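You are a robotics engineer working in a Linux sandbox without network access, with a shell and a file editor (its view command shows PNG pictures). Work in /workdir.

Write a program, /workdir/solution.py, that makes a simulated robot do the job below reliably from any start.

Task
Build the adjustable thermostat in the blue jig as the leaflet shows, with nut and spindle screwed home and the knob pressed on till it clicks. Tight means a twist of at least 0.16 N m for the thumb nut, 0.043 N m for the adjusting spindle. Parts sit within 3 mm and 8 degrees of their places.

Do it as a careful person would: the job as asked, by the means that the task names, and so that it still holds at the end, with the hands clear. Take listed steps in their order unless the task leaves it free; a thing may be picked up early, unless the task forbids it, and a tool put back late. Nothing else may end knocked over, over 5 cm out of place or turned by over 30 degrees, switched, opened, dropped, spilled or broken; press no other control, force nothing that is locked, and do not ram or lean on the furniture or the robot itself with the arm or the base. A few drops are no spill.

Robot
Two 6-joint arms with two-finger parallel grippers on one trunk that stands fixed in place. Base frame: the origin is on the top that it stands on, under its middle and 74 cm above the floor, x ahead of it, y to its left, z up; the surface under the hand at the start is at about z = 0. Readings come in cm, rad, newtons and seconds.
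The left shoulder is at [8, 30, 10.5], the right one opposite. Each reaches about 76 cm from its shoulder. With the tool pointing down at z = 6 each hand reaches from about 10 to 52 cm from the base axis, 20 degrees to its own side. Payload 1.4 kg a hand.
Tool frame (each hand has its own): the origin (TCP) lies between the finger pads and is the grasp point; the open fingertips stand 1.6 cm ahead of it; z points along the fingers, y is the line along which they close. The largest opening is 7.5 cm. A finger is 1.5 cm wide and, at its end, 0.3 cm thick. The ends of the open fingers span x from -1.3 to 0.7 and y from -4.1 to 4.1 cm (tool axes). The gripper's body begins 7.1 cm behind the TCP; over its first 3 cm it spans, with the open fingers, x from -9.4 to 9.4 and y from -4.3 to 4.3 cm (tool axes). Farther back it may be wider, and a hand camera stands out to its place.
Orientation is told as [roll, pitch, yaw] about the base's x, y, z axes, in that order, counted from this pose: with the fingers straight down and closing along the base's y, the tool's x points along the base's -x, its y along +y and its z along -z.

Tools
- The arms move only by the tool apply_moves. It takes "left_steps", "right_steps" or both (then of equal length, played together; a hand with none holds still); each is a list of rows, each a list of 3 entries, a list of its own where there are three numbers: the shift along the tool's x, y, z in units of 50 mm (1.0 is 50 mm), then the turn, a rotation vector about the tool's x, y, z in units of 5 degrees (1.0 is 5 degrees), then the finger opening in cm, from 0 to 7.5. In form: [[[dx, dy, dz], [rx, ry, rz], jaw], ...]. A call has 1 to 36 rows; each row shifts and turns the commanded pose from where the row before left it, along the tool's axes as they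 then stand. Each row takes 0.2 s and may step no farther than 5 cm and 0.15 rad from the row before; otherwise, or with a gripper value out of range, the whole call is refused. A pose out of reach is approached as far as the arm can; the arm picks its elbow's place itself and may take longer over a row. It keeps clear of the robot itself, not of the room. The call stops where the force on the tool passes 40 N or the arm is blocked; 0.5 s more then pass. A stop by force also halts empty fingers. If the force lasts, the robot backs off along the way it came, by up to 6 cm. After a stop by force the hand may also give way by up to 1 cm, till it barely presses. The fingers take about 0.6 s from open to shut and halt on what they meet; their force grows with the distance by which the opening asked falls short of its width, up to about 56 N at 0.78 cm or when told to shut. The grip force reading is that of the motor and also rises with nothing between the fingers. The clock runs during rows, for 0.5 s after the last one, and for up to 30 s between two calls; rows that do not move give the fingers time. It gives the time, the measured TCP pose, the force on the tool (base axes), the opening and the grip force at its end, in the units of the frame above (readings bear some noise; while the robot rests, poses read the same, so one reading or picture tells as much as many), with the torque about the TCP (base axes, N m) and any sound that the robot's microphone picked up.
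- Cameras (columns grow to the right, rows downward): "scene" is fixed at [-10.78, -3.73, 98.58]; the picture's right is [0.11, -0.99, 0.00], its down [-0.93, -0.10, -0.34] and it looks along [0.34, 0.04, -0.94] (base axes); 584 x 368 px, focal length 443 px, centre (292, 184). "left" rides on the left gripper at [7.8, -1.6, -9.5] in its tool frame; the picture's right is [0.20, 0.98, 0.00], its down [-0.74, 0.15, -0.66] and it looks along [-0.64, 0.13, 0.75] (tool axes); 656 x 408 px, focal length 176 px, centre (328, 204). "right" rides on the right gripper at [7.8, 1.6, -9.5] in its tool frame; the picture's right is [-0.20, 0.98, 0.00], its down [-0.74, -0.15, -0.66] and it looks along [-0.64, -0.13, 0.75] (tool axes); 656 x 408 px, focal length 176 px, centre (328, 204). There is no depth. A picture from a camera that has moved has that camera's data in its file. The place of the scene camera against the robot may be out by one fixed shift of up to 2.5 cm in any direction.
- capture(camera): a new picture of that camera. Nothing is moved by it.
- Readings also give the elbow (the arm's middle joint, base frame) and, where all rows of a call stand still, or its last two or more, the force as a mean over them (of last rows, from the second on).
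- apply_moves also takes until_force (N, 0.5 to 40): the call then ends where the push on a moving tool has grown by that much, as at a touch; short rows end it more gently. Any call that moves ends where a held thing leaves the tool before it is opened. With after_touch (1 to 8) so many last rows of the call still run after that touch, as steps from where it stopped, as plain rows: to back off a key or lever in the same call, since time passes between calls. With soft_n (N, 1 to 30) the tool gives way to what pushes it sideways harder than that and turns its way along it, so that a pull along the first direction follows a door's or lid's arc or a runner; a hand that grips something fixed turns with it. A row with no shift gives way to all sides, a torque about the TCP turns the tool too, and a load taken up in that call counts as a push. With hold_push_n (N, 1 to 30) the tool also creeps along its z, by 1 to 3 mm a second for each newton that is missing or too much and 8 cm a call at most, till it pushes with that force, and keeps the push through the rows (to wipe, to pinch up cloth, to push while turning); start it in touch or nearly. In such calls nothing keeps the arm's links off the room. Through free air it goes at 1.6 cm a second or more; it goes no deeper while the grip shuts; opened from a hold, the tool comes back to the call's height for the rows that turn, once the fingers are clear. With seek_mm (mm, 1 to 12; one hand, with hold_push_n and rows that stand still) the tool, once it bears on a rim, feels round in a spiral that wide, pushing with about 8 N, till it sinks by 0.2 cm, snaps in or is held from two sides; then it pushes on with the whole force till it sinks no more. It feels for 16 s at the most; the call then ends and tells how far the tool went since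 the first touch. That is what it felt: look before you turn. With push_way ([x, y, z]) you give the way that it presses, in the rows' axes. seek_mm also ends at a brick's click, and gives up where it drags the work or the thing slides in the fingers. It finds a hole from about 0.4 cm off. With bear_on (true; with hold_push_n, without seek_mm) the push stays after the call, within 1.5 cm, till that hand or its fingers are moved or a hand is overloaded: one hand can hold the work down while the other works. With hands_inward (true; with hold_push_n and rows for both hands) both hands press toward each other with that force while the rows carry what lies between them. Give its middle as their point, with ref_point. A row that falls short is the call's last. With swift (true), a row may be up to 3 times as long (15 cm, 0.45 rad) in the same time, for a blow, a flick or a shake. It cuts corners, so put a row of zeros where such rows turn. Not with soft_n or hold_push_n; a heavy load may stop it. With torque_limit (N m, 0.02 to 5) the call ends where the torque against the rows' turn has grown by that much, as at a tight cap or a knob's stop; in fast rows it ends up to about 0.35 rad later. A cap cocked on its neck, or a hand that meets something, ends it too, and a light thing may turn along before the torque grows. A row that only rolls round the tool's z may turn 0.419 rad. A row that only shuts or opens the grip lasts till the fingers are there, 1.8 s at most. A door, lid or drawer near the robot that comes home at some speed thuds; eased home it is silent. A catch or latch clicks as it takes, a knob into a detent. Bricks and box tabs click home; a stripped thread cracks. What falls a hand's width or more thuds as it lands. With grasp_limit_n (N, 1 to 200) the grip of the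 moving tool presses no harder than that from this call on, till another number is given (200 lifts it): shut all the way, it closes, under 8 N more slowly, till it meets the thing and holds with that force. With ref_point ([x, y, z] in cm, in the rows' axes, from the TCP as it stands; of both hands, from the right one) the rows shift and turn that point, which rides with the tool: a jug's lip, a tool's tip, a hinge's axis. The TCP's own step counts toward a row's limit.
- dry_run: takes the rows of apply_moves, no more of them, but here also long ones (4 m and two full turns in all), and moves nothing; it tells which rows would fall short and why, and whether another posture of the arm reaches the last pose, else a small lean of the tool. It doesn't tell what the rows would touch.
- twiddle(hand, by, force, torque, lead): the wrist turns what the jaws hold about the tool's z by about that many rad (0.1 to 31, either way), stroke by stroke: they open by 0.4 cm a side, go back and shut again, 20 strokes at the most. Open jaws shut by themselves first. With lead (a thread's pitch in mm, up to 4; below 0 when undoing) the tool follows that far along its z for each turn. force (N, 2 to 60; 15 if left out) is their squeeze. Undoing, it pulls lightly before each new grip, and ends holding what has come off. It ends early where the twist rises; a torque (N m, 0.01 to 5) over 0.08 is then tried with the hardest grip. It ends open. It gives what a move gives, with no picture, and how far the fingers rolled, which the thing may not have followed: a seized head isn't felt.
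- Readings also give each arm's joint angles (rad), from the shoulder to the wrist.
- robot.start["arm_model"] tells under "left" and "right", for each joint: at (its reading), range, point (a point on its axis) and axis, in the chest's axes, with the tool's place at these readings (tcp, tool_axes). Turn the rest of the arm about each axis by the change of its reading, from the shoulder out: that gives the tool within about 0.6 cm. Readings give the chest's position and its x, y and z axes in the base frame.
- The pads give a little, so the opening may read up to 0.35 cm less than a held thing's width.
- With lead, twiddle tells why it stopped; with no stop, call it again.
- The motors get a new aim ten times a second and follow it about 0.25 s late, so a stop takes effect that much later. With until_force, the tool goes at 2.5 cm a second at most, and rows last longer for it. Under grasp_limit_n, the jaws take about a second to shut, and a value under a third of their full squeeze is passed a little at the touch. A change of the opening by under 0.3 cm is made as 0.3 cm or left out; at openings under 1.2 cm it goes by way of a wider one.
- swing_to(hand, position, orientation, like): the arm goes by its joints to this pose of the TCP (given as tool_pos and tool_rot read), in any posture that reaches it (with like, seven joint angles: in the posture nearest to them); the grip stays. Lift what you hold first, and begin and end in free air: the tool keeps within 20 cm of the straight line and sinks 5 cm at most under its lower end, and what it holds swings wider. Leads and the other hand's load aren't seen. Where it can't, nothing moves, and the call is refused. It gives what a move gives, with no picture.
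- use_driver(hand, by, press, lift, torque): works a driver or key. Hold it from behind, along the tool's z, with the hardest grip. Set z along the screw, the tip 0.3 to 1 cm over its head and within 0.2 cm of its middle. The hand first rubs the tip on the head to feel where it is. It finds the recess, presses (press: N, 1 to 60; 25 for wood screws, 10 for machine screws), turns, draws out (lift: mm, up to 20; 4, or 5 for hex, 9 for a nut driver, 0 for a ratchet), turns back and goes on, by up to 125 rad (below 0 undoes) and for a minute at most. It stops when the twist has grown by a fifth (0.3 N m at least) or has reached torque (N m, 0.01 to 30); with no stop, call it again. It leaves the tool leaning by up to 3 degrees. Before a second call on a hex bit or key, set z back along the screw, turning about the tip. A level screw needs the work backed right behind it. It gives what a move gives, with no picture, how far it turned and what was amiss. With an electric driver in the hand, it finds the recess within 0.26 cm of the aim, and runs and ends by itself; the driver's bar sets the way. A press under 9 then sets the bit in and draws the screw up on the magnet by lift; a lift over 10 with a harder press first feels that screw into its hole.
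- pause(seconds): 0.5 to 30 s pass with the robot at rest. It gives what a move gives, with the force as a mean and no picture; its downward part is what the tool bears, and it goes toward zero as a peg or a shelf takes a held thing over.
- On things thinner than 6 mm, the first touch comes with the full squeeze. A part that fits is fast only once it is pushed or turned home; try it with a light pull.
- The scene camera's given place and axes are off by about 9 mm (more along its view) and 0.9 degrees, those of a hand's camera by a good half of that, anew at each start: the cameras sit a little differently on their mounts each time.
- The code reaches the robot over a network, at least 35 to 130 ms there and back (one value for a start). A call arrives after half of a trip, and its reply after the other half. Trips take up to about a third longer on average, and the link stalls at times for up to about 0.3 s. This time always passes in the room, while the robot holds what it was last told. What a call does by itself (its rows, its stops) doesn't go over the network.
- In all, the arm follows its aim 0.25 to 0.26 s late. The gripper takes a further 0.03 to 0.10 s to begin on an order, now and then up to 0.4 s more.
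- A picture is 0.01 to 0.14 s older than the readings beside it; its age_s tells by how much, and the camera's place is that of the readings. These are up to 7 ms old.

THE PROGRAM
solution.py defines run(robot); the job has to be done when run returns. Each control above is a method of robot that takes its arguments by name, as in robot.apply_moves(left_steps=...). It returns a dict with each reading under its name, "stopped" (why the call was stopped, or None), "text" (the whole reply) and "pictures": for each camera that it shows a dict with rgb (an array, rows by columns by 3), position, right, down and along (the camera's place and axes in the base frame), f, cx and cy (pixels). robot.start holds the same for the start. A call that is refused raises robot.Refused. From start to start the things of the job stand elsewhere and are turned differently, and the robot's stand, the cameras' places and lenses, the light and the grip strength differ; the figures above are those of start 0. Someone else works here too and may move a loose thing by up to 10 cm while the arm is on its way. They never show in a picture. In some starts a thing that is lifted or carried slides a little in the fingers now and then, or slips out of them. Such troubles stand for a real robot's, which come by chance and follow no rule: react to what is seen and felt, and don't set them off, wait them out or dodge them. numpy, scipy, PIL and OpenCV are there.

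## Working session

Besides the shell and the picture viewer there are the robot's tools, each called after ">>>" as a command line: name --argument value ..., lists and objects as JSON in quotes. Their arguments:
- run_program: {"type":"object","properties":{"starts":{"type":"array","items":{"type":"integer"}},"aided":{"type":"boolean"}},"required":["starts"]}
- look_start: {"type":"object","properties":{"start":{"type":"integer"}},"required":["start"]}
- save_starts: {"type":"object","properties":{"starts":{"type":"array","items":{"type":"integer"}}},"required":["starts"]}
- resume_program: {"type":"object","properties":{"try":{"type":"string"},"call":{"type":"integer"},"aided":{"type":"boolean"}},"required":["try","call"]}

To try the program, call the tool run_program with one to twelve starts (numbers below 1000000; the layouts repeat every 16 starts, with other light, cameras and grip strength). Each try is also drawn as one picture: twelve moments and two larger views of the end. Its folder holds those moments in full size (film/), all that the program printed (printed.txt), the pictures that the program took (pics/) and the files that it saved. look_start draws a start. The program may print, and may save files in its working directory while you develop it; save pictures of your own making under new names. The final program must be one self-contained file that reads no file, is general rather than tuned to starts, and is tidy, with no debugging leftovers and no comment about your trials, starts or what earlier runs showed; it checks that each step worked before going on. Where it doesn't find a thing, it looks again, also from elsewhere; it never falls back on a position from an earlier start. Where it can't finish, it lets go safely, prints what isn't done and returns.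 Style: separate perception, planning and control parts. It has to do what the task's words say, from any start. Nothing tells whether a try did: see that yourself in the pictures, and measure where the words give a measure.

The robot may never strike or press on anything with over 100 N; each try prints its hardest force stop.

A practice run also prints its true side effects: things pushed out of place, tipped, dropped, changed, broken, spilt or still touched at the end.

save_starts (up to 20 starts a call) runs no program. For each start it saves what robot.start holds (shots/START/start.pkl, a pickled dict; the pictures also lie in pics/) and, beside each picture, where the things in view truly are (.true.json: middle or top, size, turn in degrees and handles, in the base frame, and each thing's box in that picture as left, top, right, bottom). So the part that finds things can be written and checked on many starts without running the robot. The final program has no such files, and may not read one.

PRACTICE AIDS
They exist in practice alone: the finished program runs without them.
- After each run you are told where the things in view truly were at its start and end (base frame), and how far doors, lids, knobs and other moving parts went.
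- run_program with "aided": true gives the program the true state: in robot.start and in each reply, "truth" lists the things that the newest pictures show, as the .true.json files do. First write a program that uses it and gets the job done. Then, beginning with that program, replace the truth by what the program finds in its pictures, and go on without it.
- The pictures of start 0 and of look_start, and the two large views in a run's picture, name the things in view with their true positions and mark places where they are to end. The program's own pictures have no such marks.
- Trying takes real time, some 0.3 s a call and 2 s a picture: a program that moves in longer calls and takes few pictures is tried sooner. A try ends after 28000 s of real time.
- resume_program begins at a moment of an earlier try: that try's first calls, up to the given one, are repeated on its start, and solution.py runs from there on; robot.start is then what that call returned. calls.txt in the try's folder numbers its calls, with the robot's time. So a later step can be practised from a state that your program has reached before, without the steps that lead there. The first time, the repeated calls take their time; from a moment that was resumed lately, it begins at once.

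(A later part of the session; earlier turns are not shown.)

```bash
cd /workdir && cat src/f_arm.py && cat harness.py sol_drop.py sol_full.py
```

```text
from e_kinematics import *
# =============================================================================
# Control: moving the soft arms
# =============================================================================

# Friction holds each joint till its command lies some way off.  A command that goes past that
# dead zone for one row and comes back makes a fine step; a longer move is led by the drag.
DEAD_ZONE = np.array([11.0, 29.5, 21.4, 15.2, 18.0, 17.7]) * 1e-3
PULSE_GAIN = np.array([0.76, 0.89, 0.79, 0.59, 0.61, 0.6])
DRAG = np.array([8.5, 19.0, 13.0, 11.5, 13.0, 12.5]) * 1e-3
SAG = np.array([0.0, 2.5, 2.3, 0.0, 0.0, 0.0]) * 1e-3
SCATTER = np.array([2.5, 3.2, 2.8, 1.8, 1.8, 1.5]) * 1e-3
PLAY = np.array([1.5, 0.5, 0.5, 1.5, 1.8, 0.5]) * 1e-3
STIFFNESS = np.array([80.0, 80.0, 80.0, 10.0, 10.0, 10.0])      # N m for each rad
JOINT_SETS = np.array(list(itertools.product((0, 1), repeat=6)))[1:]

# What parts the true arm from the readings: joint offsets, flex per N m, the base's shift, tilt and backlash.
USUAL_FAULTS = np.r_[np.zeros(9), 0.01, 0.01, 0.01, np.zeros(6), 0.0022]
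FAULT_SPREAD = np.r_[np.full(6, 0.028), 0, 0.002, 0.003, 0.006, 0.006, 0.006, np.full(3, 0.3), 0.018, 0.018, 0.005, 0.001]
BASE_YAW, SHOULDER, WRIST_ROLL = np.eye(6)[[0, 1, 5]]
HAND_BALLS = np.array([(0, 0, 0, 2.6), (-1.2, 0, -2.5, 2.7), (-3, 0, -5, 3.4), (-4.4, 2, -8, 4.0), (-4.4, -2, -8, 4.0),
                       (-4.4, 0, -12.5, 4.3), (-4.4, 0, -16.6, 4.3), (8.4, 0, -10.4, 2.8), (3, 0, -13, 1.8)])
BALL_RADII = np.r_[HAND_BALLS[:, 3], 5.2, np.full(6, 4.0), np.full(5, 4.8), 7.0, 7.0]
OWN_BASE = slice(-7, None)
MAX_GAP = 7.5


class Setback(Exception):
    """A step did not work as planned."""


class Balk(Setback):
    """The robot would not go the way that it was told."""


@functools.cache
def hand_points(gap):
    """Points on the edges of a hand with its fingers so far apart (tool frame)."""
    fingers = [np.vstack([shape.edges[::4, :3], shape.pieces[0].corners]) + [0, side * gap / 2, 0]
               for shape, side in zip(FINGERS, (1, -1))]
    return np.vstack(fingers + [SHAPES[name].edges[:, :3] for name in ("palm", "stalk")])


class Arm:
    """One arm: where its hand truly is, and how to bring it elsewhere."""

    def __init__(self, rig, side):
        start, self.belief = rig.robot.start, rig.belief
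        self.rig, self.side = rig, side
        self.kinematics = Kinematics(start["arm_model"][side], start["chest position"])
        self.command = self._reading(start)
        self.q, self.jaw, self.load = self.kinematics.solve(self.command), MAX_GAP, None
        self.lag = 0.0      # where the base stands in its backlash, from -1 to 1
        self.dead_zone = np.array([DEAD_ZONE, DEAD_ZONE])
        self.faults = self.belief.reset(Numbers(USUAL_FAULTS), np.diag(FAULT_SPREAD ** 2))
        self.hand = self.belief.reset(Frame(self.hand_pose(self.q)), spread(0.1, 0.005))
        self.belief.mix(self.hand, 1.0, self.faults, self._fault_rates(self.q))
        mount = inverse(self.command) @ camera_pose(start["pictures"][side])
        self.camera = self.belief.reset(Frame(mount, self.hand), spread(0.4, 0.007))
        self.fingers = [Frame(np.eye(4), self.hand, shape, "finger") for shape in FINGERS]
        self.body = [Frame(np.eye(4), self.hand, SHAPES[name]) for name in ("palm", "stalk")]
        self.links = [Frame(np.eye(4), None, SHAPES["link"]) for _ in range(2)]
        self.foot = Frame(pose(self.kinematics.points[0] * [1, 1, 0]), None, SHAPES["foot"])
        self.absorb(start)

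    # ---- the true arm ----

    def _reading(self, reply):
        turned = Rotation.from_euler("xyz", reply[self.side + "_tool_rot"]).as_matrix()
        return pose(reply[self.side + "_tool_pos"], turned @ TOOL_DOWN)

    def _weight_torques(self, q):
        """What the weight of the links beyond each joint puts on it, in N m."""
        points, axes = self.kinematics.joints(q)
        hand = carry_all(self.kinematics.tool_pose(q), np.array([[-3.5, 0, -10.0]]))
        centres = np.concatenate([(points[..., 1:3, :] + points[..., 2:4, :]) / 2, points[..., 4:5, :], hand], -2)
        weights = np.array([0.12, 0.1, 0.05, 0.09]) * (np.arange(6)[:, None] < [2, 3, 4, 6])
        levers = weights @ centres - weights.sum(1)[:, None] * points
        return (np.cross(UP, levers) * axes).sum(-1)

    @property
    def backlash(self):
        return np.clip(self.faults.local[18], 0.001, 0.005)

    def _bend(self, q):
        faults = self.faults.local
        return faults[:6] + faults[6:12] * self._weight_torques(q) + faults[18] * self.lag * BASE_YAW

    def _base(self):
        foot = self.kinematics.points[0]
        return pose(foot + self.faults.local[12:15], self.faults.local[15:18]) @ pose(-foot)

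    def _fault_rates(self, q):
        """The hand's twist for each unit of each fault."""
        tool = self.kinematics.tool_pose(q + self._bend(q))
        joints = self.kinematics.jacobian(q + self._bend(q), tool[:3, 3])
        joints = np.kron(np.eye(2), tool[:3, :3].T) @ joints
        base = twist_rates(pose(-self.kinematics.points[0]) @ tool)
        return np.c_[joints, joints * self._weight_torques(q), base, joints[:, 0] * self.lag]

    def hand_pose(self, q):
        """Where the hand truly is at these joint readings."""
        return self._base() @ self.kinematics.tool_pose(q + self._bend(q))

    def posture(self, hand_poses):
        """Joint readings that put the hand there, and their margin."""
        true = self.kinematics.solve(inverse(self._base()) @ hand_poses)
        q = true - self._bend(true)
        return q, np.minimum(self.kinematics.margin(true), self.kinematics.margin(q))

    def balls(self, q):
        """Centres of balls of BALL_RADII that cover the whole arm."""
        points = self.kinematics.joints(q)[0]
        shares = np.linspace(0, 1, 6)[:, None]
        links = [points[..., j:j + 1, :] * (1 - shares) + points[..., j - 1:j, :] * shares for j in (3, 2)]
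        return np.concatenate([carry_all(self.hand_pose(q), HAND_BALLS[:, :3]), points[..., 4:5, :], links[0],
                               links[1][..., 1:, :], points[..., :1, :] - np.outer([0, 4], UP)], -2)

    @property
    def solids(self):
        return [*self.fingers, *self.body, *self.links, self.foot]

    def solids_at(self, hand):
        """The hand's solids and its load, were the hand at this pose."""
        riders = [*self.fingers, *self.body] + [self.load] * bool(self.load)
        return [Frame(hand @ rider.local, None, rider.shape) for rider in riders]

    def absorb(self, reply):
        """Follows a reading; the hand's own error fades as the posture changes."""
        q = self.kinematics.solve(self._reading(reply))
        step = np.abs(q - self.q)
        keep = np.exp(-np.linalg.norm(step) / 0.25)
        residue, before = twist_between(self.hand_pose(self.q), self.hand.local), self._fault_rates(self.q)
        self.lag = np.clip(self.lag - (q - self.q)[0] / self.backlash, -1, 1)
        self.q, self.hand.local, rates = q, self.hand_pose(q), self._fault_rates(q)
        self.hand.nudge(keep * residue)
        self.belief.mix(self.hand, keep, self.faults, rates - keep * before)
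        play = rates[:, :6] * np.minimum(0.7 * step, 1.3 * PLAY)
        self.belief.widen(self.hand, (1 - keep ** 2) * spread(0.1, 0.005) + play @ play.T + spread(0.004, 0.0004))
        self.gap = max(reply[self.side + "_finger_gap"], 0.0)
        for finger, side in zip(self.fingers, (1, -1)):
            finger.local = pose((0, side * self.gap / 2, 0))
        points = self.kinematics.joints(q)[0]
        for link, start, end in zip(self.links, points[1:3], points[2:4]):
            link.local = pose(start, unit(np.cross(UP, end - start)) * np.arccos(unit(end - start)[2]))

    def view(self):
        return View(self.rig.call("capture", camera=self.side)["pictures"][self.side], self.camera)

    # ---- moves ----

    def _rows(self, postures):
        poses = [self.command, *self.kinematics.tool_pose(np.array(postures))]
        twists = [twist_between(a, b) for a, b in zip(poses, poses[1:])]
        return [[(t[:3] / 5).tolist(), (np.degrees(t[3:]) / 5).tolist(), float(self.jaw)] for t in twists]

    def _send(self, postures, **options):
        """Commands these joint angles, one row each."""
        for first in range(0, len(postures), 36):
            batch = postures[first:first + 36]
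            reply = self.rig.move("apply_moves", **{self.side + "_steps": self._rows(batch)}, **options)
            self.command = self.kinematics.tool_pose(batch[-1])
            if reply["stopped"]:
                self.relax()
                raise Setback(f"the {self.side} arm was stopped: {reply['stopped']}")
            if "short" in reply["text"]:
                self.relax()
                raise Balk(f"the {self.side} arm fell short")
        return reply

    def relax(self):
        """Sets the command to where the arm is, so that it presses on nothing."""
        here = self.kinematics.tool_pose(self.q - SAG)
        self.rig.move("swing_to", hand=self.side, position=here[:3, 3].tolist(),
                      orientation=Rotation.from_matrix(here[:3, :3] @ TOOL_DOWN).as_euler("xyz").tolist(),
                      like=np.insert(self.q, 2, 0.0).tolist())
        self.command, self.dead_zone = here, np.array([DEAD_ZONE, DEAD_ZONE])

    def objection(self, postures):
        """What the robot itself has against going through these postures, if anything."""
        text = self.rig.call("dry_run", **{self.side + "_steps": self._rows(postures)})["text"]
        return text if "short" in text else ""

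    def may_take(self, posture):
        """Whether the robot lets the arm take this posture, whatever it has against the way there."""
        return " 12 (" not in self.objection(np.linspace(self.q, posture, 13)[1:])

    def glide(self, postures, pace=3.0):
        """Goes through the postures along straight lines in joint space, at most `pace` cm a row."""
        commands = []
        for start, end in zip([self.q, *postures], postures):
            line = self.kinematics.tool_pose(np.linspace(start, end, 9))
            length = np.linalg.norm(np.diff(line[:, :3, 3], axis=0), axis=1).max() * 8
            swing = np.linalg.norm(turn_of(np.swapaxes(line[:-1, :3, :3], 1, 2) @ line[1:, :3, :3]), axis=1).max() * 8
            count = int(1.25 * max(length / pace, swing / 0.1)) + 1
            shares = np.arange(1, count + 1) / count
            shares = shares - np.sin(2 * np.pi * shares) / (8 * np.pi)
            lead = DRAG * np.clip((end - start) / 0.002, -1, 1) - SAG
            commands += [start + share * (end - start) + lead for share in (*shares, 1.0)]
        self._send([*commands, commands[-1], postures[-1] - SAG])
        if len(commands) > 12:
            self.relax()

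    def led(self, postures):
        """Commands that take the arm through closely spaced postures, one row each."""
        return postures + DRAG * np.clip(np.gradient(postures, axis=0) / 0.002, -1, 1) - SAG

    def yielding(self, postures, point, force):
        """How far the joints give way in each posture under a downward push on the point."""
        return np.array([self.kinematics.jacobian(q, point)[2] * -force / 100 / STIFFNESS for q in postures])

    def trace(self, commands):
        """Follows the commands without a halt; gives the twist about the vertical at their end."""
        return self._send([*commands], swift=True)[self.side + "_wrist_torque"][2]

    def push(self, point, force, posture):
        """Bears down on a point with this force, which the joints yield about this posture."""
        now, goal = self.kinematics.solve(self.command), posture + self.yielding([posture], point, force)[0] - SAG
        self._send([*np.linspace(now, goal, 5)[1:], goal, goal])

    def _pulse(self, step):
        start, ways = self.q, ((step > 0).astype(int), np.arange(6))
        self._send([start + np.sign(step) * self.dead_zone[ways] + step / PULSE_GAIN - SAG, start + step - SAG])
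        lacking = np.clip(np.sign(step) * (start + step - self.q), -0.004, 0.004) / PULSE_GAIN
        self.dead_zone[ways] = np.clip(self.dead_zone[ways] + 0.3 * lacking, 0.6 * DEAD_ZONE, 1.45 * DEAD_ZONE)

    def _best_step(self, frame, axes, miss, tolerance):
        """The joint step, by as few joints as will do, that is likeliest to end within the tolerance."""
        rates = np.kron(np.eye(2), axes.T) @ self.kinematics.jacobian(self.q, frame.place) / tolerance[:, None]
        used, lacking = rates * JOINT_SETS[:, None, :], miss / tolerance
        normal = np.swapaxes(used, 1, 2) @ used + np.diag(1e-4 * (rates ** 2).sum(0) + 1e-6)
        steps = np.linalg.solve(normal, (lacking @ used)[..., None])[..., 0]
        left = np.abs(steps @ rates.T - lacking)
        scatter = np.sqrt(JOINT_SETS * (SCATTER ** 2 + (0.08 * steps) ** 2) @ rates.T ** 2 + 0.02)
        chance = np.log(ndtr((1 - left) / scatter) - ndtr((-1 - left) / scatter) + 1e-30).sum(1)
        return steps[(chance - 0.25 * (left ** 2).sum(1)).argmax()]

    def settle(self, frame, goal, tolerance, tries=8):
        """Brings a frame that rides on the hand to the goal, within a tolerance in the goal's axes."""
        for _ in range(tries):
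            miss = miss_of(frame, goal)
            if (np.abs(miss) < tolerance).all():
                return True
            step = self._best_step(frame, goal[:3, :3], miss, tolerance)
            step[0] += (step[0] != 0) * self.backlash * (np.sign(step[0]) + self.lag)
            if np.abs(step).max() < 0.025:
                self._pulse(step)
            else:
                self.glide([self.q + step], pace=0.6)
        return bool((np.abs(miss_of(frame, goal)) < tolerance).all())

    def open(self, gap):
        self.jaw = min(gap, MAX_GAP)
        self._send([self.q - SAG])

    def shut(self, force):
        self.jaw = 0.0
        self._send([self.q - SAG] * 3, grasp_limit_n=force)


def miss_of(frame, goal):
    """The shift and turn, in the goal's axes, that the frame lacks."""
    return -twist_between(goal, frame.world)


class Rig:
    """The robot with both its arms, which follow every reading."""

    def __init__(self, robot, belief):
        self.robot, self.belief, self.sounds = robot, belief, []
        self.arms = [Arm(self, side) for side in ("left", "right")]

    def call(self, control, **arguments):
        try:
            reply = getattr(self.robot, control)(**arguments)
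        except self.robot.Refused as refusal:
            raise Balk(f"the robot refused a move: {refusal}") from None
        if reply.get("heard"):
            self.sounds.append(str(reply["heard"]))
        return reply

    def move(self, control, **arguments):
        reply = self.call(control, **arguments)
        for arm in self.arms:
            arm.absorb(reply)
        return reply

    def other(self, arm):
        return self.arms[1 - self.arms.index(arm)]
"""Development only: logging, overlays, checkpoints."""
< truncated lines 291-308 >
...(**k); s.note(r)
            if 'time' in r: s.last=r
            if name not in('capture','dry_run'):
                if r.get('stopped') or any(w in r['text'].lower() for w in ('short','click','crack','thud','sound','hear')):
                    log('TEXT',name,r.get('stopped'),[l for l in r['text'].split('\n') if l and not l.startswith(('left_','right_','chest','time'))],[k for k in r if k not in s.start and k!='truth'])
            return r
        return g
ROBOT=[None]; LOG=[None]
def log(*a,loud=False):
    if LOG[0] is None: LOG[0]=open('log.txt','w')
    r=ROBOT[0]; line=f"[{r.calls if r else 0} {time.time()-T0:.0f}s] "+' '.join(f'{x:.2f}' if isinstance(x,float) else str(x) for x in a)
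    print(line,file=LOG[0],flush=True)
    if loud: print(line)
SH={**{k:v for k,v in SHAPES.items()},'f0':FINGERS[0],'f1':FINGERS[1]}; SHID={id(v):k for k,v in SH.items()}
class P(pickle.Pickler):
    def persistent_id(s,o):
        if isinstance(o,Proxy): return 'robot'
        if isinstance(o,Shape): return SHID.get(id(o))
class U(pickle.Unpickler):
    def persistent_load(s,k): return ROBOT[0] if k=='robot' else SH[k]
def save(name,o):
    with open(name,'wb') as f: P(f).dump(o)
def load(name):
    with open(name,'rb') as f: return U(f).load()
def overlay(c,focus=None,s=3,half=(75,60),dots=True):
    cs=c if isinstance(c,list) else [c]
    v=cs[0].view; im=cv2.resize(v.rgb[:,:,::-1].astype('u1'),None,fx=s,fy=s,interpolation=cv2.INTER_CUBIC)
    for c in cs if dots else []:
      for p,o,k,cl,u in zip(c.pixels,c.offsets,c.contrast,c.clear,c.usable):
        if not u: continue
        col=(0,255,0) if (abs(o)<.8 and k>9) else (0,0,255)
        if not cl: col=(255,255,0) if col[1] else (255,0,255)
        cv2.circle(im,tuple(int(x) for x in ((p+.5)*s*16-8)),9,col,-1,cv2.LINE_AA,4)
    if focus is not None:
        x,y=np.clip(v.project(focus)[0],half,v.size-half).astype(int); im=im[(y-half[1])*s:(y+half[1])*s,(x-half[0])*s:(x+half[0])*s]
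    return np.ascontiguousarray(im[::-1,::-1])
FOCUS=[None]; N=[0]
def safely(hook,*a,**k):
    try: hook(*a,**k)
    except Exception: log('HOOKERROR',traceback.format_exc()[-300:])
def wrap_method(cls,name,after=None,before=None):
    f=getattr(cls,name)
    def g(self,*a,**k):
        if before: safely(before,self,*a,**k)
        t=time.time(); r=f(self,*a,**k)
        if after: safely(after,self,r,time.time()-t,*a,**k)
        return r
    setattr(cls,name,g)
def sig(b,f): return np.sqrt(np.diag(b.of(f)))*[10,10,10,1e3,1e3,1e3]
MM=np.array([10,10,10,1e3,1e3,1e3])
def V(t): return '['+' '.join(f'{x:.1f}' for x in t[:3])+'|'+' '.join(f'{x:.0f}' for x in t[3:])+']'
def after_fit(s,fit,dt,views,*a,**k):
    N[0]+=1; p=FOCUS[0] if FOCUS[0] in s.parts else None; os.makedirs('dbg',exist_ok=True)
    ims=[overlay(cs,p.middle,4) if p else overlay(cs,None,2) for v in views for cs in [[c for c in fit.contours if c.view is v]]]
    im=np.hstack(ims); cv2.putText(im,f'{N[0]} {p.name if p else ""}',(4,16),0,.6,(0,255,255),1); cv2.imwrite(f'dbg/{N[0]:04d}.jpg',im,[1,88])
    txt=' '.join(f'{b.name[:5]}={fit.match(b,faint=b is p):.2f}/{fit.seen(b,faint=b is p):.0f}' for b in ([p,s.fixtures['jig']] if p else list(s.fixtures.values())) if fit.seen(b,faint=True))
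    hands=' '.join(a.side[0]+V(fit.moved[a.hand]*MM) for a in s.rig.arms if a.hand in fit.moved)
    if p and p in [a.load for a in s.rig.arms]: txt+=' '+truth_miss(p,s)
    log(f'  look{N[0]}',txt,hands,*(['part',V(twist_between(CFG['was'],p.local)*MM),'sig',V(sig(s.belief,p))] if p else []))
    JOB[0] and watch_stack(JOB[0])
JOB=[None]; LASTT={}
def watch_stack(job):
    for p in job.stack:
        if p.name=='spacer': continue
        for t in ROBOT[0].now:
            if NAMES.get(t['name'])==p.name:
                now=np.r_[t['centre'],0 if p.name in ROUND else t['yaw'],t['tilt']]; old=LASTT.setdefault(p.name,now)
                if (np.abs(now-old)>[.15,.15,.15,1.5,1.5]).any(): log('MOVED',p.name,old,'->',now); LASTT[p.name]=now
def before_fit(s,views,*a,**k):
    once=CFG.pop('once',None); CFG['was']=FOCUS[0] and FOCUS[0].local
    if CFG.get('keep') or once:
        os.makedirs('dbg',exist_ok=True)
        for v in views: v.__dict__.pop('tints',None); v.__dict__.pop('ridges',None)
        save(f'dbg/{N[0]+1:04d}{once or ""}.pkl',(s,views,FOCUS[0]))
CFG={}
def instrument():
    wrap_method(Scene,'fit',after_fit,before_fit)
    wrap_method(Scene,'fit_fingers',lambda s,r,dt,arm:log('fingers',arm.side,arm.gap,r,arm.camera.local[:3,3],sig(s.belief,arm.camera).round(1)))
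    st={}
    wrap_method(Arm,'settle',lambda s,r,dt,frame,goal,tol,*a:log('  settle',r,ROBOT[0].calls-st['n'],V(st['m']),'->',V(miss_of(frame,goal)*MM)),lambda s,frame,goal,*a:st.update(n=ROBOT[0].calls,m=miss_of(frame,goal)*MM))
    wrap_method(Arm,'shut',lambda s,r,dt,f:log('shut',s.gap,ROBOT[0].last[s.side+'_grasp_force']))
    wrap_method(Planner,'route',lambda s,r,dt,arm,goal,*a,**k:log('route',arm.side,len(r or ''),f'{dt:.1f}s',arm.hand_pose(goal)[:3,3].round(1)))
    wrap_method(Planner,'viewpoint',lambda s,r,dt,arm,target,*a,**k:log('viewpoint',arm.side,f'{dt:.1f}s',target.mean(0),None if r is None else (arm.hand_pose(r[-1])@arm.camera.local)[:3,3]-target.mean(0)))
    def tr(s,r,dt,part,*a,**k):
        r,direct=r; start=part.world
        log('transfer',part.name,start[:3,3],f'{dt:.1f}s',st.pop('asked',0),st.pop('no',0),*([None] if r is None else ['direct' if direct else f'RELAY {r.goal[:3,3]} tilt {np.degrees(tilt_of(r.goal)):.0f}',r.merit,r.arm.side,'contact',carry(r.hold,[0,0,TIP]),'toolz',(start@r.hold)[:3,2],'toolx',(start@r.hold)[:3,0],(r.goal@r.hold)[:3,0]]))
    wrap_method(Planner,'move_for',tr)
    wrap_method(Arm,'objection',lambda s,r,dt,p:r and len(p)!=12 and log('objection',len(p),r[:230]))
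    def pl(s,r,dt,step,**k):
        if not CFG.get('pulses'): return
        I=lambda v:' '.join(f'{x*1e3:5.1f}' for x in v); l=ROBOT[0].last
        log('      pulse',I(step),'|',I(s.q-st['q']),'| dz',I(s.dead_zone[(step>0).astype(int),np.arange(6)]/DEAD_ZONE/1e3),l[s.side+'_ft_force'])
    wrap_method(Arm,'_pulse',pl,lambda s,step:st.update(q=s.q.copy()))
    wrap_method(Job,'pick',lambda s,r,dt,part,way:log('PICKED',part.name,way.arm.side,way.arm.gap,near_truth(part)),lambda s,part,*a,**k:FOCUS.__setitem__(0,part))
    def rl(s,r,dt,part,views,fit,*a):
        if r is not fit: log('RELOCATE',part.name,len(views),f'{fit.match(part,faint=True):.2f} -> {r.match(part,faint=True):.2f}/{r.seen(part,faint=True)}',V(twist_between(st['rl'],part.local)*MM),truth_miss(part,s))
    wrap_method(Scene,'relocate',rl,lambda s,part,*a:st.update(rl=part.local))
    def me(s,fit,dt,part,where,views):
        FOCUS[0]=part; st['me']=f'{fit.match(part,faint=True):.2f}/{fit.seen(part,faint=True)}x{len(views)}'; st['mv']=views
        cv2.imwrite(f'dbg/{N[0]:04d}m.jpg',np.hstack([overlay(c,part.middle,4,(50,50)) for c in fit.contours]),[1,88])
    wrap_method(Scene,'measure',me)
    def ex(s,r,dt,part,*a):
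        step=next(x for x in STEPS[len(s.stack)::-1] if x.name==part.name)
        log('EXAMINE',part.name,st['me'],f'{r:.2f}',V(twist_between(s.on_guide(step,step.seat),part.world)*MM),f'tilt {np.degrees(tilt_of(inverse(s.foot)@part.world)):.1f}',near_truth(part))
        for v in st['mv']: v.__dict__.pop('tints',None); v.__dict__.pop('ridges',None)
        save(f'dbg/{N[0]:04d}exam.pkl',(s.scene,st['mv'],part))
    wrap_method(Job,'examine',ex)
    wrap_method(Job,'lower',lambda s,r,dt,arm,step,*a:log('LOWER',step.name,r,f'{s.height_of(arm.load)-step.release:.2f}'))
    wrap_method(Planner,'way_out',lambda s,r,dt,arm:log('WAYOUT',arm.side,r is not None,arm.hand.place))
    def idn(s,r,dt,stills,name,*a):
        if a[2]: keep_stills(f'fallen_{ROBOT[0].calls}_{name}.pkl',s,stills,name,a[0],r[0])
        log('IDENT',name,len(stills),f'{dt:.1f}s',[f'{g.score:.2f}' for g in st['g'][:3]],len(r[1]),*([r[0].place,f'{np.degrees(yaw_of(r[0].world)):.0f}/{np.degrees(tilt_of(r[0].world)):.0f}',near_truth(r[0],True)] if r[0] else [None]))
    wrap_method(Scene,'identify',idn)
    import g_scene; gp=g_scene.guess_part
    def gp2(*a): st['g']=gp(*a); return st['g']
    g_scene.guess_part=gp2
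    def fs(s,r,dt,views,*a):
        log('SCENERY',r,f'{dt:.1f}s',{n:f.place[:2] for n,f in s.fixtures.items()},[(l.place[:2],int(np.degrees(yaw_of(l.world)))) for l in s.leaflets])
    wrap_method(Scene,'find_scenery',fs,lambda s,views,*a:save('scenery.pkl',(s,views)))
    def ns(s,r,dt,stills):
        out=[]
        for x in stills:
            x=copy.copy(x); x.__dict__.pop('tints'); x.__dict__.pop('untold'); out.append(x)
        save('stills.pkl',(s,out,ROBOT[0].truth))
    wrap_method(Scene,'note_strangers',ns)
    wrap_method(Job,'fit_part',None,lambda s,step:JOB.__setitem__(0,s))
    wrap_method(Job,'wind',lambda s,r,dt,arm,th,c,idle,stride:log('WIND',r,stride,f'h {s.height_of(s.stack[-1]):.2f}',st.pop('tw'),near_truth(s.stack[-1])),lambda *a:st.update(tw=[]))
    wrap_method(Arm,'trace',lambda s,r,dt,c:st.get('tw',[]).append(r))
    wrap_method(Arm,'push',lambda s,r,dt,p,f,q:log('PUSH',f,ROBOT[0].last[s.side+'_ft_force'],s.load.place,near_truth(s.load)))
    def co(s,r,dt,step):
        log('DONE',step.name,near_truth(s.stack[-1]),near_truth(s.stack[0])); checkpoint(s,len(s.stack))
    wrap_method(Job,'carry_out',co)
    wrap_method(Job,'take_stock',lambda s,r,dt:checkpoint(s,0))
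    def fh(s):
        if sys.exc_info()[1] and sys.exc_info()[1] is not st.get('exc'):
            st['exc']=sys.exc_info()[1]; log('RECOVER',sys.exc_info()[1],near_truth(FOCUS[0]) if FOCUS[0] else ''); checkpoint(s,f'r{ROBOT[0].calls}')
    wrap_method(Job,'free_hands',None,fh)
    wrap_method(Job,'check_load',None,lambda *a:CFG.update(once='load'))
    def al(arm,hand):
        r=al0(arm,hand); q=arm.posture(hand)[0]
        if JOB[0]: print(f'{JOB[0].planner._arm_room(arm,q[None],[PARKED])[0]:.2f}',int(r),*q.round(3),file=open('allowed.txt','a'))
        return r
    al0=Planner._is_allowed; Planner._is_allowed=staticmethod(al)
    wrap_method(Arm,'may_take',lambda s,r,dt,q:st.update(asked=st.get('asked',0)+1,no=st.get('no',0)+(not r)))
def keep_stills(path,s,stills,name,area,part):
    out=[]
    for x in stills:
        x=copy.copy(x); x.__dict__.pop('tints'); x.__dict__.pop('untold'); out.append(x)
    save(path,(s,out,ROBOT[0].truth,name,area,part))
def truth_miss(part,scene):
    ts=[t for t in ROBOT[0].now if NAMES.get(t['name'])==part.name]
    if not ts: return ''
    t=min(ts,key=lambda t:np.linalg.norm(part.middle-t['centre'])); d=t['centre']-part.middle
    return 'HELD[%.0f %.0f %.0f|%.0f/%.0f]'%(*d*10,t['tilt'],np.degrees(tilt_of(part.world)))
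def near_truth(part,all=False):
    r=ROBOT[0]; ts=[t for t in (r.truth.values() if all else r.now) if NAMES.get(t['name'])==part.name]
    if not ts: return 'unseen'
    t=min(ts,key=lambda t:np.linalg.norm(part.middle-t['centre'])); return f"T{t['centre']} {t['yaw']:.0f}/{t['tilt']:.0f} z{t['foot_top_z']}"
NAMES={'thermostat bracket':'bracket','bimetal strip':'bimetal','ceramic push pin':'pin','ceramic spacer':'spacer','copper contact blade':'copper','brass contact blade':'brass','steel bridge':'bridge','washer':'washer','red stop ring':'ring','thumb nut':'nut','adjusting spindle':'spindle','black knob':'knob','square ceramic tube':'tube'}
def truth_pose(t):
    n=NAMES[t['name']]; c=np.array(t['centre'],float); y=np.radians(t['yaw'])
    if n=='spindle' and t['tilt']>45: return pose([c[0],c[1],.9],y)@pose(rotation=[0,-np.pi/2,0])@pose([0,0,-2.34])
    return pose([c[0],c[1],1.4 if n=='brass' and t['foot_top_z'][0]>.5 else t['foot_top_z'][0]],y)@pose([-SHAPES[n].middle[0],0,0])
def start(robot,**cfg):
    CFG.update(cfg); instrument(); ROBOT[0]=Proxy(robot); return ROBOT[0]
def checkpoint(job,name):
    save(f'ck_{name}.pkl',(job,ROBOT[0].calls,ROBOT[0].truth)); log('CHECKPOINT',name,'call',ROBOT[0].calls)
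def resume(path):
    job,ROBOT[0].__dict__['calls'],ROBOT[0].__dict__['truth']=load(path); return job
def add_truth_parts(job,truth):
    jig=job.scene.fixtures['jig']; p=jig.place
    true=np.array([27.5 if p[0]>25 else 22.5,np.round((p[1]-1)/5)*5+1,0]); fix=jig.world@inverse(pose(true,-np.pi/2))
    for t in truth.values():
        if t['name'] in NAMES:
            part=job.scene.add_part(NAMES[t['name']],fix@truth_pose(t))
    return fix
def tell(r,side):
    log('REPLY',{k.replace(side+'_',''):v for k,v in r.items() if (k.startswith(side) and 'elbow' not in k) or k in('stopped','time','sound')})
    log('TEXT',' / '.join(l for l in r['text'].split('\n') if not l.startswith(('left_','right_','chest','time')))[:900])
def truths(job,*names):
    r=ROBOT[0]; log('TRUTH',[(NAMES[t['name']],t['centre'],t['yaw'],t['tilt'],t['foot_top_z']) for t in r.now if NAMES.get(t['name']) in names])
import sys; sys.path.insert(0,'/workdir')
from harness import *
def drop(job,name,rng):
    part=job.locate(name); pl=job.planner; job.park(*job.rig.arms); pl.stances={}; way=None
    for k in range(60):
        tilt=rng.choice([0.3,1.2,1.6,1.8,1.9])*(1-k/70); a=rng.choice(QUARTERS) if name=='bracket' else rng.choice([-1,1])*np.pi/2
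        share=rng.uniform(.3,1); at=(share*job.foot[:3,3]+(1-share)*part.place+rng.normal(0,3,3))*[1,1,0]
        goal=raised(grounded(part.shape,pose(at,rng.uniform(-3,3))@pose(rotation=tilt*np.array([np.cos(a),np.sin(a),0]))),rng.uniform(3.5,7))
        way=pl._transfer(part,part.world,goal,1.0,True)
        if way and way.merit>-1.5: break
    if not way: log('NOWAY',name); return
    log('DROPPING',name,f'tilt {np.degrees(tilt):.0f}',goal[:3,3],way.merit,way.arm.side,carry(way.hold,[0,0,TIP]),(part.world@way.hold)[:3,2],way.width)
    job.pick(part,way); job.go_over(way.arm,way.goal@inverse(part.local),(0.0,)); way.arm.open(way.arm.gap+2.5)
    job.lose(part); way.arm.load=None; job.rise(way.arm,3.0)
    found=job.search(name,13.0,LIKELY)
    log('DROPPED',name,near_truth(found or part,True),'found',found and (found.middle.round(1),int(np.degrees(yaw_of(found.world))),int(np.degrees(tilt_of(found.world)))))
def run(robot):
    robot=start(robot); job=Job(robot); JOB[0]=job; rng=np.random.default_rng(int(1e4*abs(robot.start['left_tool_rot'][0]+robot.start['right_tool_pos'][2])))
    job.set_up(); job.take_stock()
    for name in ('spindle','bridge','nut','bimetal','knob','pin','copper','tube','brass','bracket','washer','spacer','ring'):
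        try: drop(job,name,rng)
        except Exception: log('FAILED',name,traceback.format_exc()[-400:]); job.free_hands()
        checkpoint(job,name)
    job.withdraw()
import sys; sys.path.insert(0,'/workdir')
from harness import *
def run(robot):
    robot=start(robot); job=Job(robot)
    try:
        job.set_up(); job.take_stock()
        for step in STEPS[:NSTEPS]: job.carry_out(step)
    except Exception: log(traceback.format_exc()[-600:],loud=True)
    log('END',len(job.stack),[f'{a.backlash*1e3:.1f}' for a in job.rig.arms],loud=True)
    job.withdraw()
NSTEPS=15
```

```bash
cd /workdir && cp sol_drop.py solution.py && ./py -c "import harness" && sed -n 1,22p harness.py | cut -c1-260
```

```text
"""Development only: logging, overlays, checkpoints."""
import sys,os,pickle,time,json,glob,traceback
sys.path[:0]=['/workdir/src','/workdir']
import i_job
from i_job import *
np.set_printoptions(precision=2,suppress=True,linewidth=200)
T0=time.time()
class Proxy:
    def __init__(s,robot,calls=0): s.__dict__.update(robot=robot,calls=calls,start=robot.start,Refused=robot.Refused,truth={},last=robot.start); s.note(robot.start)
    def note(s,r):
        tr=r.get('truth') or []
        if isinstance(tr,dict): tr=tr.get('things',[])
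        s.now=tr
        for t in tr:
            k=(t['name'],)+(tuple(np.round(t['centre'][:2])) if 'spacer' in t['name'] else ()); s.truth[k]=t
    def __getattr__(s,name):
        f=getattr(s.robot,name)
        def g(**k):
            s.calls+=1; r=f(**k); s.note(r)
            if 'time' in r: s.last=r
            if name not in('capture','dry_run'):
                if r.get('stopped') or any(w in r['text'].lower() for w in ('short','click','crack','thud','sound','hear')):
```

>>> run_program --starts '[7,1,4,6]' --aided true

```text
start 7: the program ran to its end; ended at 2578 s after 2830 calls; force stops 0; side effects: none; picture: runs/031_start7/film.png
truly, at the start (base frame, cm): thermostat bracket middle [11.8, 5.9, 2.1], turned -4.0 degrees; bimetal strip middle [19.5, 20.5, 1.8], turned -84.0 degrees; ceramic push pin middle [37.0, 1.1, 0.7], turned -6.0 degrees; square ceramic tube middle [33.6, 14.5, 1.0], turned -137.0 degrees; ceramic spacer middle [20.5, -14.6, 2.7], turned -90.0 degrees; copper contact blade middle [23.2, 19.8, 1.6], turned -91.0 degrees; ceramic spacer middle [29.3, -22.0, 1.9], turned -92.0 degrees; brass contact blade middle [28.6, 21.5, 1.4], turned -90.0 degrees; ceramic spacer middle [23.7, -18.7, 1.9], turned -119.0 degrees; steel bridge middle [34.2, 22.0, 1.8], turned -86.0 degrees; washer middle [30.6, -16.8, 1.7], turned -107.0 degrees; red stop ring middle [25.3, -23.4, 2.6], turned -90.0 degrees; thumb nut middle [40.6, -19.8, 0.6], turned -171.0 degrees; adjusting spindle middle [16.5, -24.5, 0.9], turned 51.0 degrees; black knob middle [19.8, -32.4, 0.9], turned -50.0 degrees; stiff-lead thermostat middle [32.6, -41.2, 4.7], turned -84.0 degrees
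truly, at the end (base frame, cm): thermostat bracket middle [13.3, 3.2, 0.7], turned -28.0 degrees; bimetal strip middle [19.5, 20.5, 1.8], turned -84.0 degrees; square ceramic tube middle [28.5, 5.5, 0.4], turned -21.0 degrees; ceramic spacer middle [10.2, 7.2, 0.3], turned -2.0 degrees; copper contact blade middle [20.8, 13.3, 0.2], turned -80.0 degrees; ceramic spacer middle [29.3, -22.0, 1.9], turned -92.0 degrees; brass contact blade middle [28.6, 1.2, 0.4], turned 118.0 degrees; ceramic spacer middle [23.7, -18.7, 1.9], turned -119.0 degrees; steel bridge middle [33.3, 10.0, 0.4], turned -81.0 degrees; washer middle [19.0, -4.1, 0.1], turned -48.0 degrees; red stop ring middle [26.9, -17.7, 1.8], turned -65.0 degrees; thumb nut middle [13.3, -11.9, 0.6], turned -111.0 degrees; adjusting spindle middle [25.7, -9.8, 0.9], turned 98.0 degrees; black knob middle [22.6, -1.0, 3.1], turned -111.0 degrees; stiff-lead thermostat middle [32.6, -41.2, 4.7], turned -84.0 degrees; stiff-lead thermostat middle [26.4, -41.1, 4.7], turned -77.0 degrees

start 1: the program ran to its end; ended at 2304 s after 2279 calls; force stops 0; side effects: none; picture: runs/031_start1/film.png
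truly, at the start (base frame, cm): thermostat bracket middle [16.3, 1.2, 2.1], turned -23.0 degrees; bimetal strip middle [26.1, 21.0, 1.8], turned -90.0 degrees; ceramic push pin middle [37.7, -7.9, 0.7], turned 139.0 degrees; square ceramic tube middle [35.8, 18.3, 1.5], turned 12.0 degrees; ceramic spacer middle [30.4, -18.6, 1.9], turned -62.0 degrees; copper contact blade middle [30.9, 22.1, 1.6], turned -90.0 degrees; ceramic spacer middle [25.5, -19.0, 2.7], turned -90.0 degrees; brass contact blade middle [34.2, 20.8, 1.4], turned -90.0 degrees; ceramic spacer middle [25.5, -23.4, 2.7], turned -90.0 degrees; steel bridge middle [38.6, 21.0, 1.8], turned -90.0 degrees; washer middle [35.6, -16.9, 1.7], turned -106.0 degrees; red stop ring middle [30.3, -23.4, 2.6], turned -90.0 degrees; thumb nut middle [43.2, 4.9, 0.6], turned 73.0 degrees; adjusting spindle middle [32.9, -32.9, 0.9], turned 58.0 degrees; black knob middle [42.4, -31.6, 0.9], turned 43.0 degrees; stiff-lead thermostat middle [37.6, -41.2, 4.7], turned -84.0 degrees
truly, at the end (base frame, cm): thermostat bracket middle [20.5, 7.3, 0.9], turned -150.0 degrees; bimetal strip middle [20.6, 5.1, 0.4], turned -163.0 degrees; ceramic push pin middle [35.8, -11.7, 0.2], turned -33.0 degrees; square ceramic tube middle [32.6, 6.1, 0.4], turned -167.0 degrees; ceramic spacer middle [30.4, -18.6, 1.9], turned -62.0 degrees; copper contact blade middle [20.3, 5.6, 0.2], turned 49.0 degrees; ceramic spacer middle [25.5, -19.0, 2.7], turned -90.0 degrees; brass contact blade middle [44.0, 15.3, 0.2], turned -99.0 degrees; ceramic spacer middle [22.2, -7.9, 0.3], turned -85.0 degrees; steel bridge middle [22.4, 1.8, 1.1], turned 174.0 degrees; washer middle [30.9, -11.6, 0.1], turned 34.0 degrees; red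 stop ring middle [24.7, -7.4, 0.2], turned 152.0 degrees; thumb nut middle [32.1, -5.6, 0.6], turned -137.0 degrees; adjusting spindle middle [37.3, -36.2, 0.9], turned 160.0 degrees; black knob middle [20.7, -3.4, 0.9], turned 30.0 degrees; stiff-lead thermostat middle [37.6, -41.2, 4.7], turned -84.0 degrees

start 4: the program ran to its end; ended at 2515 s after 2569 calls; force stops 0; side effects: none; picture: runs/031_start4/film.png
truly, at the start (base frame, cm): thermostat bracket middle [9.9, 12.4, 2.1], turned 90.0 degrees; bimetal strip middle [20.4, 30.8, 1.8], turned -90.0 degrees; square ceramic tube middle [28.0, -19.0, 1.0], turned 158.0 degrees; ceramic spacer middle [20.5, -4.6, 2.7], turned -90.0 degrees; copper contact blade middle [24.5, 30.1, 1.6], turned -90.0 degrees; ceramic spacer middle [27.5, -8.2, 1.9], turned -105.0 degrees; brass contact blade middle [29.2, 30.7, 1.4], turned -99.0 degrees; ceramic spacer middle [20.5, -13.4, 2.7], turned -90.0 degrees; steel bridge middle [34.5, 31.4, 1.8], turned -81.0 degrees; washer middle [25.3, -4.6, 2.5], turned -90.0 degrees; red stop ring middle [25.3, -13.4, 2.6], turned -90.0 degrees; thumb nut middle [31.0, 4.5, 0.6], turned 163.0 degrees; adjusting spindle middle [32.0, 17.4, 0.9], turned 108.0 degrees; black knob middle [39.0, -20.9, 0.9], turned -50.0 degrees; stiff-lead thermostat middle [32.6, -31.2, 4.7], turned -84.0 degrees; stiff-lead thermostat middle [32.6, -37.3, 4.7], turned -103.0 degrees
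truly, at the end (base frame, cm): thermostat bracket middle [12.1, 7.7, 2.1], turned 133.0 degrees; bimetal strip middle [19.8, 20.8, 0.1], turned 23.0 degrees; square ceramic tube middle [21.9, 11.6, 2.3], turned 0.0 degrees; ceramic spacer middle [20.5, -4.6, 2.7], turned -90.0 degrees; copper contact blade middle [23.0, 18.6, 1.7], turned 111.0 degrees; ceramic spacer middle [27.5, -8.2, 1.9], turned -105.0 degrees; brass contact blade middle [26.1, 20.3, 0.1], turned 94.0 degrees; ceramic spacer middle [22.8, 0.6, 0.3], turned -104.0 degrees; steel bridge middle [24.0, 10.7, 2.6], turned -78.0 degrees; washer middle [13.4, -1.8, 0.1], turned -92.0 degrees; red stop ring middle [26.8, 0.2, 0.2], turned -42.0 degrees; thumb nut middle [28.8, 4.0, 0.6], turned 147.0 degrees; adjusting spindle middle [22.0, 8.2, 2.8], turned 179.0 degrees; black knob middle [28.0, -2.7, 2.5], turned -36.0 degrees; stiff-lead thermostat middle [32.6, -31.2, 4.7], turned -84.0 degrees; thermostat leaflet middle [51.5, 9.8, 13.3], turned -102.0 degrees

start 6: the program ran to its end; ended at 2311 s after 2320 calls; force stops 0; side effects: none; picture: runs/031_start6/film.png
truly, at the start (base frame, cm): thermostat bracket middle [41.9, -8.8, 2.1], turned -61.0 degrees; bimetal strip middle [25.4, 20.8, 1.8], turned -90.0 degrees; ceramic spacer middle [30.4, -18.5, 1.9], turned -98.0 degrees; copper contact blade middle [29.1, 20.5, 1.6], turned -95.0 degrees; ceramic spacer middle [25.5, -19.0, 2.7], turned -90.0 degrees; brass contact blade middle [34.2, 20.8, 1.4], turned -90.0 degrees; ceramic spacer middle [34.4, -22.9, 1.9], turned -93.0 degrees; steel bridge middle [38.9, 21.6, 1.8], turned -101.0 degrees; washer middle [33.8, -18.5, 1.7], turned -90.0 degrees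; red stop ring middle [30.3, -23.4, 2.6], turned -90.0 degrees; thumb nut middle [44.7, -0.7, 0.6], turned 144.0 degrees; adjusting spindle middle [18.7, 11.2, 0.9], turned -52.0 degrees; black knob middle [33.3, -5.9, 0.9], turned 63.0 degrees; stiff-lead thermostat middle [37.6, -41.2, 4.7], turned -84.0 degrees; stiff-lead thermostat middle [31.4, -41.1, 4.7], turned -77.0 degrees; stiff-lead thermostat middle [37.6, -47.3, 4.7], turned -103.0 degrees
truly, at the end (base frame, cm): thermostat bracket middle [18.3, -5.4, 0.7], turned -70.0 degrees; bimetal strip middle [21.3, 13.5, 0.1], turned 176.0 degrees; ceramic push pin middle [23.3, 2.2, 0.2], turned -139.0 degrees; square ceramic tube middle [13.6, -12.0, 0.4], turned 69.0 degrees; ceramic spacer middle [27.7, -7.9, 0.3], turned 156.0 degrees; copper contact blade middle [33.4, 1.9, 0.2], turned -91.0 degrees; ceramic spacer middle [25.5, -19.0, 2.7], turned -90.0 degrees; brass contact blade middle [27.3, 15.4, 0.6], turned -56.0 degrees; ceramic spacer middle [34.4, -22.9, 1.9], turned -93.0 degrees; steel bridge middle [35.2, -3.6, 0.4], turned -133.0 degrees; washer middle [32.2, -10.8, 0.1], turned 9.0 degrees; red stop ring middle [31.8, -10.1, 0.3], turned 125.0 degrees; thumb nut middle [35.0, -2.0, 1.0], turned -112.0 degrees; adjusting spindle middle [21.6, 9.3, 0.9], turned 129.0 degrees; black knob middle [32.0, -7.6, 0.9], turned 97.0 degrees; stiff-lead thermostat middle [37.6, -41.2, 4.7], turned -84.0 degrees
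```

```bash
cd /workdir && cp old/solution_030.py solution.py && for s in 7 1 4 6; do echo == $s; grep -h "DROPP\|NOWAY\|FAILED\|HOOKERROR" runs/031_start$s/log.txt | grep -v "DROPPING" | cut -c1-230; done
```

```text
== 7
[328 301s] DROPPED spindle T[25.7, -9.8, 0.9] 98/90 z[-0.2, 2.1] found (array([26.6, -9.4,  0.9]), 7, 90)
[731 404s] DROPPED bridge T[33.3, 10.0, 0.4] -81/180 z[0.0, 0.7] found (array([33.9, 10.6,  0.4]), -80, 179)
[898 486s] DROPPED nut T[13.3, -11.9, 0.6] -111/180 z[0.0, 1.2] found None
[1267 549s] FAILED bimetal job.pick(part,way); job.go_over(way.arm,way.goal@inverse(part.local),(0.0,)); way.arm.open(way.arm.gap+2.5)
[1470 790s] DROPPED knob T[22.4, -0.3, 3.1] -17/89 z[1.4, 4.8] found None
[1633 924s] DROPPED pin T[27.9, 0.0, 0.2] -173/90 z[0.0, 0.4] found (array([28.7,  0.4,  0.2]), 98, 90)
[1946 1037s] DROPPED copper T[20.8, 13.3, 0.2] -80/0 z[0.0, 0.4] found (array([21.4, 13.7,  0.3]), -79, 0)
[2065 1126s] DROPPED tube T[28.5, 5.5, 0.4] -21/90 z[0.0, 0.9] found (array([29.1,  5.9,  0.4]), -151, 89)
[2310 1265s] DROPPED brass T[28.6, 1.2, 0.4] 118/166 z[-0.1, 1.0] found (array([29.4,  1.6,  0.5]), 119, 164)
[2467 1353s] DROPPED bracket T[13.3, 3.2, 0.7] -28/101 z[-0.8, 2.2] found (array([14.1,  3.3,  0.7]), -26, 101)
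[2585 1438s] DROPPED washer T[19.0, -4.1, 0.1] -48/180 z[0.0, 0.2] found (array([19.8, -3.8,  0.1]), 0, 0)
[2715 1503s] DROPPED spacer T[10.2, 7.2, 0.3] -2/180 z[0.0, 0.6] found (array([10.9,  7.4,  0.3]), 0, 0)
[2827 1549s] DROPPED ring T[26.9, -17.7, 1.8] -65/0 z[1.6, 2.0] found (array([ 28. , -17.3,   1.8]), 0, 0)
== 1
[224 205s] FAILED spindle b.pick(part,way); job.go_over(way.arm,way.goal@inverse(part.local),(0.0,)); way.arm.open(way.arm.gap+2.5)
[511 336s] DROPPED bridge T[22.7, 2.8, 1.2] 179/158 z[-0.5, 2.8] found (array([23. ,  2.8,  1.1]), 179, 157)
[638 434s] DROPPED nut T[32.1, -5.6, 0.6] -137/0 z[0.0, 1.2] found (array([32.4, -5.6,  0.6]), 0, 0)
[828 498s] DROPPED bimetal T[20.9, 4.9, 0.4] -156/0 z[0.0, 0.7] found (array([21.1,  5. ,  0.3]), -155, 0)
[950 598s] DROPPED knob T[20.7, -3.4, 0.9] 30/180 z[0.0, 1.7] found (array([21. , -3.3,  0.8]), 0, 179)
[1057 668s] DROPPED pin T[35.8, -11.7, 0.2] -33/90 z[-0.1, 0.5] found (array([ 36.1, -11.7,   0.2]), -128, 90)
[1223 834s] DROPPED copper T[20.8, 5.5, 0.2] 49/173 z[-0.1, 0.5] found None
[1353 932s] DROPPED tube T[32.6, 6.1, 0.4] -167/90 z[0.0, 0.9] found (array([33.1,  6.2,  0.4]), 44, 89)
[1688 1042s] DROPPED brass T[44.0, 15.3, 0.2] -99/180 z[0.0, 0.4] found (array([44.4, 15.4,  0.1]), -98, 177)
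[1872 1276s] DROPPED bracket T[20.5, 7.3, 0.9] -150/106 z[-0.9, 2.7] found (array([23.2,  0.3, -0.8]), -6, 132)
[1990 1375s] DROPPED washer T[30.9, -11.6, 0.1] 34/0 z[0.0, 0.2] found (array([ 31.2, -11.6,   0.1]), 0, 0)
[2100 1436s] DROPPED spacer T[22.2, -7.9, 0.3] -84/0 z[0.0, 0.6] found (array([22.5, -7.9,  0.3]), 0, 0)
[2276 1506s] DROPPED ring T[24.7, -7.4, 0.2] 152/180 z[0.0, 0.4] found (array([25. , -7.4,  0.1]), 0, 0)
== 4
[281 248s] DROPPED spindle T[22.9, 8.7, 2.8] -180/90 z[1.8, 3.8] found (array([23. ,  8.7,  2.9]), 93, 90)
[610 428s] DROPPED bridge T[24.0, 11.0, 2.6] -71/0 z[2.2, 2.9] found (array([24. , 11. ,  2.5]), -71, 0)
[746 520s] DROPPED nut T[28.8, 4.0, 0.6] 147/180 z[0.0, 1.2] found (array([28.8,  4.1,  0.6]), 0, 179)
[936 566s] FAILED bimetal "/workdir/src/f_arm.py", line 223, in _pulse
[1124 729s] DROPPED knob T[28.0, -2.7, 2.5] -36/0 z[1.6, 3.3] found (array([28. , -2.7,  2.4]), 1, 3)
[1219 812s] DROPPED pin T[17.7, 10.9, 0.2] 144/90 z[0.0, 0.5] found (array([17.7, 11.1,  0.2]), 53, 90)
[1440 944s] DROPPED copper T[23.0, 18.6, 1.7] 111/29 z[-0.1, 3.5] found (array([23.1, 18.6,  1.5]), 110, 152)
[1545 1039s] DROPPED tube T[21.9, 11.6, 2.3] 0/90 z[1.9, 2.8] found (array([21.9, 11.8,  2.3]), -53, 88)
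[1788 1148s] DROPPED brass T[26.1, 20.3, 0.1] 94/3 z[-0.3, 0.5] found (array([26.2, 20.4,  0.1]), 93, 2)
[2084 1242s] DROPPED bracket T[12.1, 7.7, 2.1] 133/0 z[0.0, 4.2] found (array([12.1,  8. ,  2.1]), 133, 0)
[2252 1332s] DROPPED washer T[13.4, -1.8, 0.1] -92/0 z[0.0, 0.2] found (array([13.3, -1.6,  0.1]), 0, 0)
[2428 1428s] DROPPED spacer T[22.8, 0.6, 0.3] -104/180 z[0.0, 0.6] found (array([22.7,  0.7,  0.3]), 0, 0)
[2566 1509s] DROPPED ring T[26.8, 0.2, 0.2] -42/0 z[0.0, 0.4] found (array([26.7,  0.2,  0.2]), 0, 1)
== 6
[269 241s] DROPPED spindle T[17.5, 6.1, 0.9] -60/90 z[0.0, 1.8] found (array([16.6,  6. ,  0.9]), 31, 90)
[542 351s] DROPPED bridge T[35.1, -3.5, 0.4] -129/180 z[0.0, 0.7] found (array([34.4, -3.5,  0.4]), -128, 175)
[652 452s] DROPPED nut T[35.0, -2.0, 1.0] -112/156 z[-0.2, 2.3] found (array([34.2, -1.9,  1.1]), 0, 157)
[887 566s] DROPPED bimetal T[21.3, 13.5, 0.1] 176/173 z[-0.6, 0.8] found (array([20.5, 13.5,  0.1]), 176, 172)
[1103 610s] FAILED knob  job.pick(part,way); job.go_over(way.arm,way.goal@inverse(part.local),(0.0,)); way.arm.open(way.arm.gap+2.5)
[1218 686s] DROPPED pin T[23.3, 2.2, 0.2] -139/90 z[0.0, 0.5] found (array([22.6,  2.2,  0.2]), 131, 90)
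[1460 846s] DROPPED copper T[33.4, 1.9, 0.2] -91/0 z[0.0, 0.4] found (array([32.6,  2. ,  0.2]), -91, 0)
[1598 914s] DROPPED tube T[13.6, -12.0, 0.4] 69/90 z[0.0, 0.9] found (array([ 12.9, -12.2,   0.4]), -74, 89)
[1737 990s] DROPPED brass T[27.3, 15.4, 0.6] -56/174 z[0.0, 1.2] found (array([26.4, 15.4,  0.6]), -55, 173)
[1900 1081s] DROPPED bracket T[18.3, -5.4, 0.7] -70/101 z[-0.8, 2.2] found (array([17.5, -5.5,  0.7]), -69, 101)
[2011 1175s] DROPPED washer T[32.2, -10.8, 0.1] 9/0 z[0.0, 0.2] found (array([ 31.5, -10.8,   0.1]), 0, 0)
[2171 1276s] DROPPED spacer T[27.7, -7.9, 0.3] 156/180 z[0.0, 0.6] found (array([27. , -7.9,  0.3]), 0, 0)
[2314 1372s] DROPPED ring T[31.8, -10.1, 0.3] 125/7 z[0.0, 0.7] found (array([ 31.2, -10. ,   0.3]), 0, 7)
```

```bash
cd /workdir && for s in 7 1 4 6; do echo == $s; grep -h -A9 "FAILED" runs/031_start$s/log.txt | grep -i "Setback\|Balk\|Error" | cut -c1-260; grep -h "RECOVER\|TEXT" runs/031_start$s/log.txt | cut -c1-250 | head -20; done
```

```text
== 7
    raise Setback(f"the fingers missed the {part.name}")
f_arm.Setback: the fingers missed the bimetal
[1267 549s] RECOVER the fingers missed the bimetal T[19.5, 20.5, 1.8] -84/0 z[1.4, 2.1]
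== 1
    raise Setback(f"the {part.name} is not where it was")
f_arm.Setback: the spindle is not where it was
[224 205s] RECOVER the spindle is not where it was T[37.3, -36.2, 0.9] 160/90 z[-0.3, 2.1]
== 4
    raise Balk(f"the {self.side} arm fell short")
f_arm.Balk: the left arm fell short
[935 566s] TEXT apply_moves None ["left hand out of reach, approached as far as the arm can: row 1 (row 1: the arm would meet the robot's body; short by 0.4 cm and 0.017 rad)", "left joints allow a turn about the tool's z of: [0.0, -1.571]"] ['left h
[936 566s] RECOVER the left arm fell short T[19.8, 20.7, 0.1] 22/173 z[-0.6, 0.8]
[941 568s] TEXT apply_moves None ["left hand out of reach, approached as far as the arm can: row 2 (row 2: the arm would meet the robot's body; short by 0.6 cm and 0.0 rad)", "left joints allow a turn about the tool's z of: [0.0, -1.571]"] ['left han
== 6
    raise Setback(f"the {part.name} is not where it was")
f_arm.Setback: the knob is not where it was
[1103 610s] RECOVER the knob is not where it was T[32.0, -7.8, 0.9] 101/0 z[0.0, 1.7]
```

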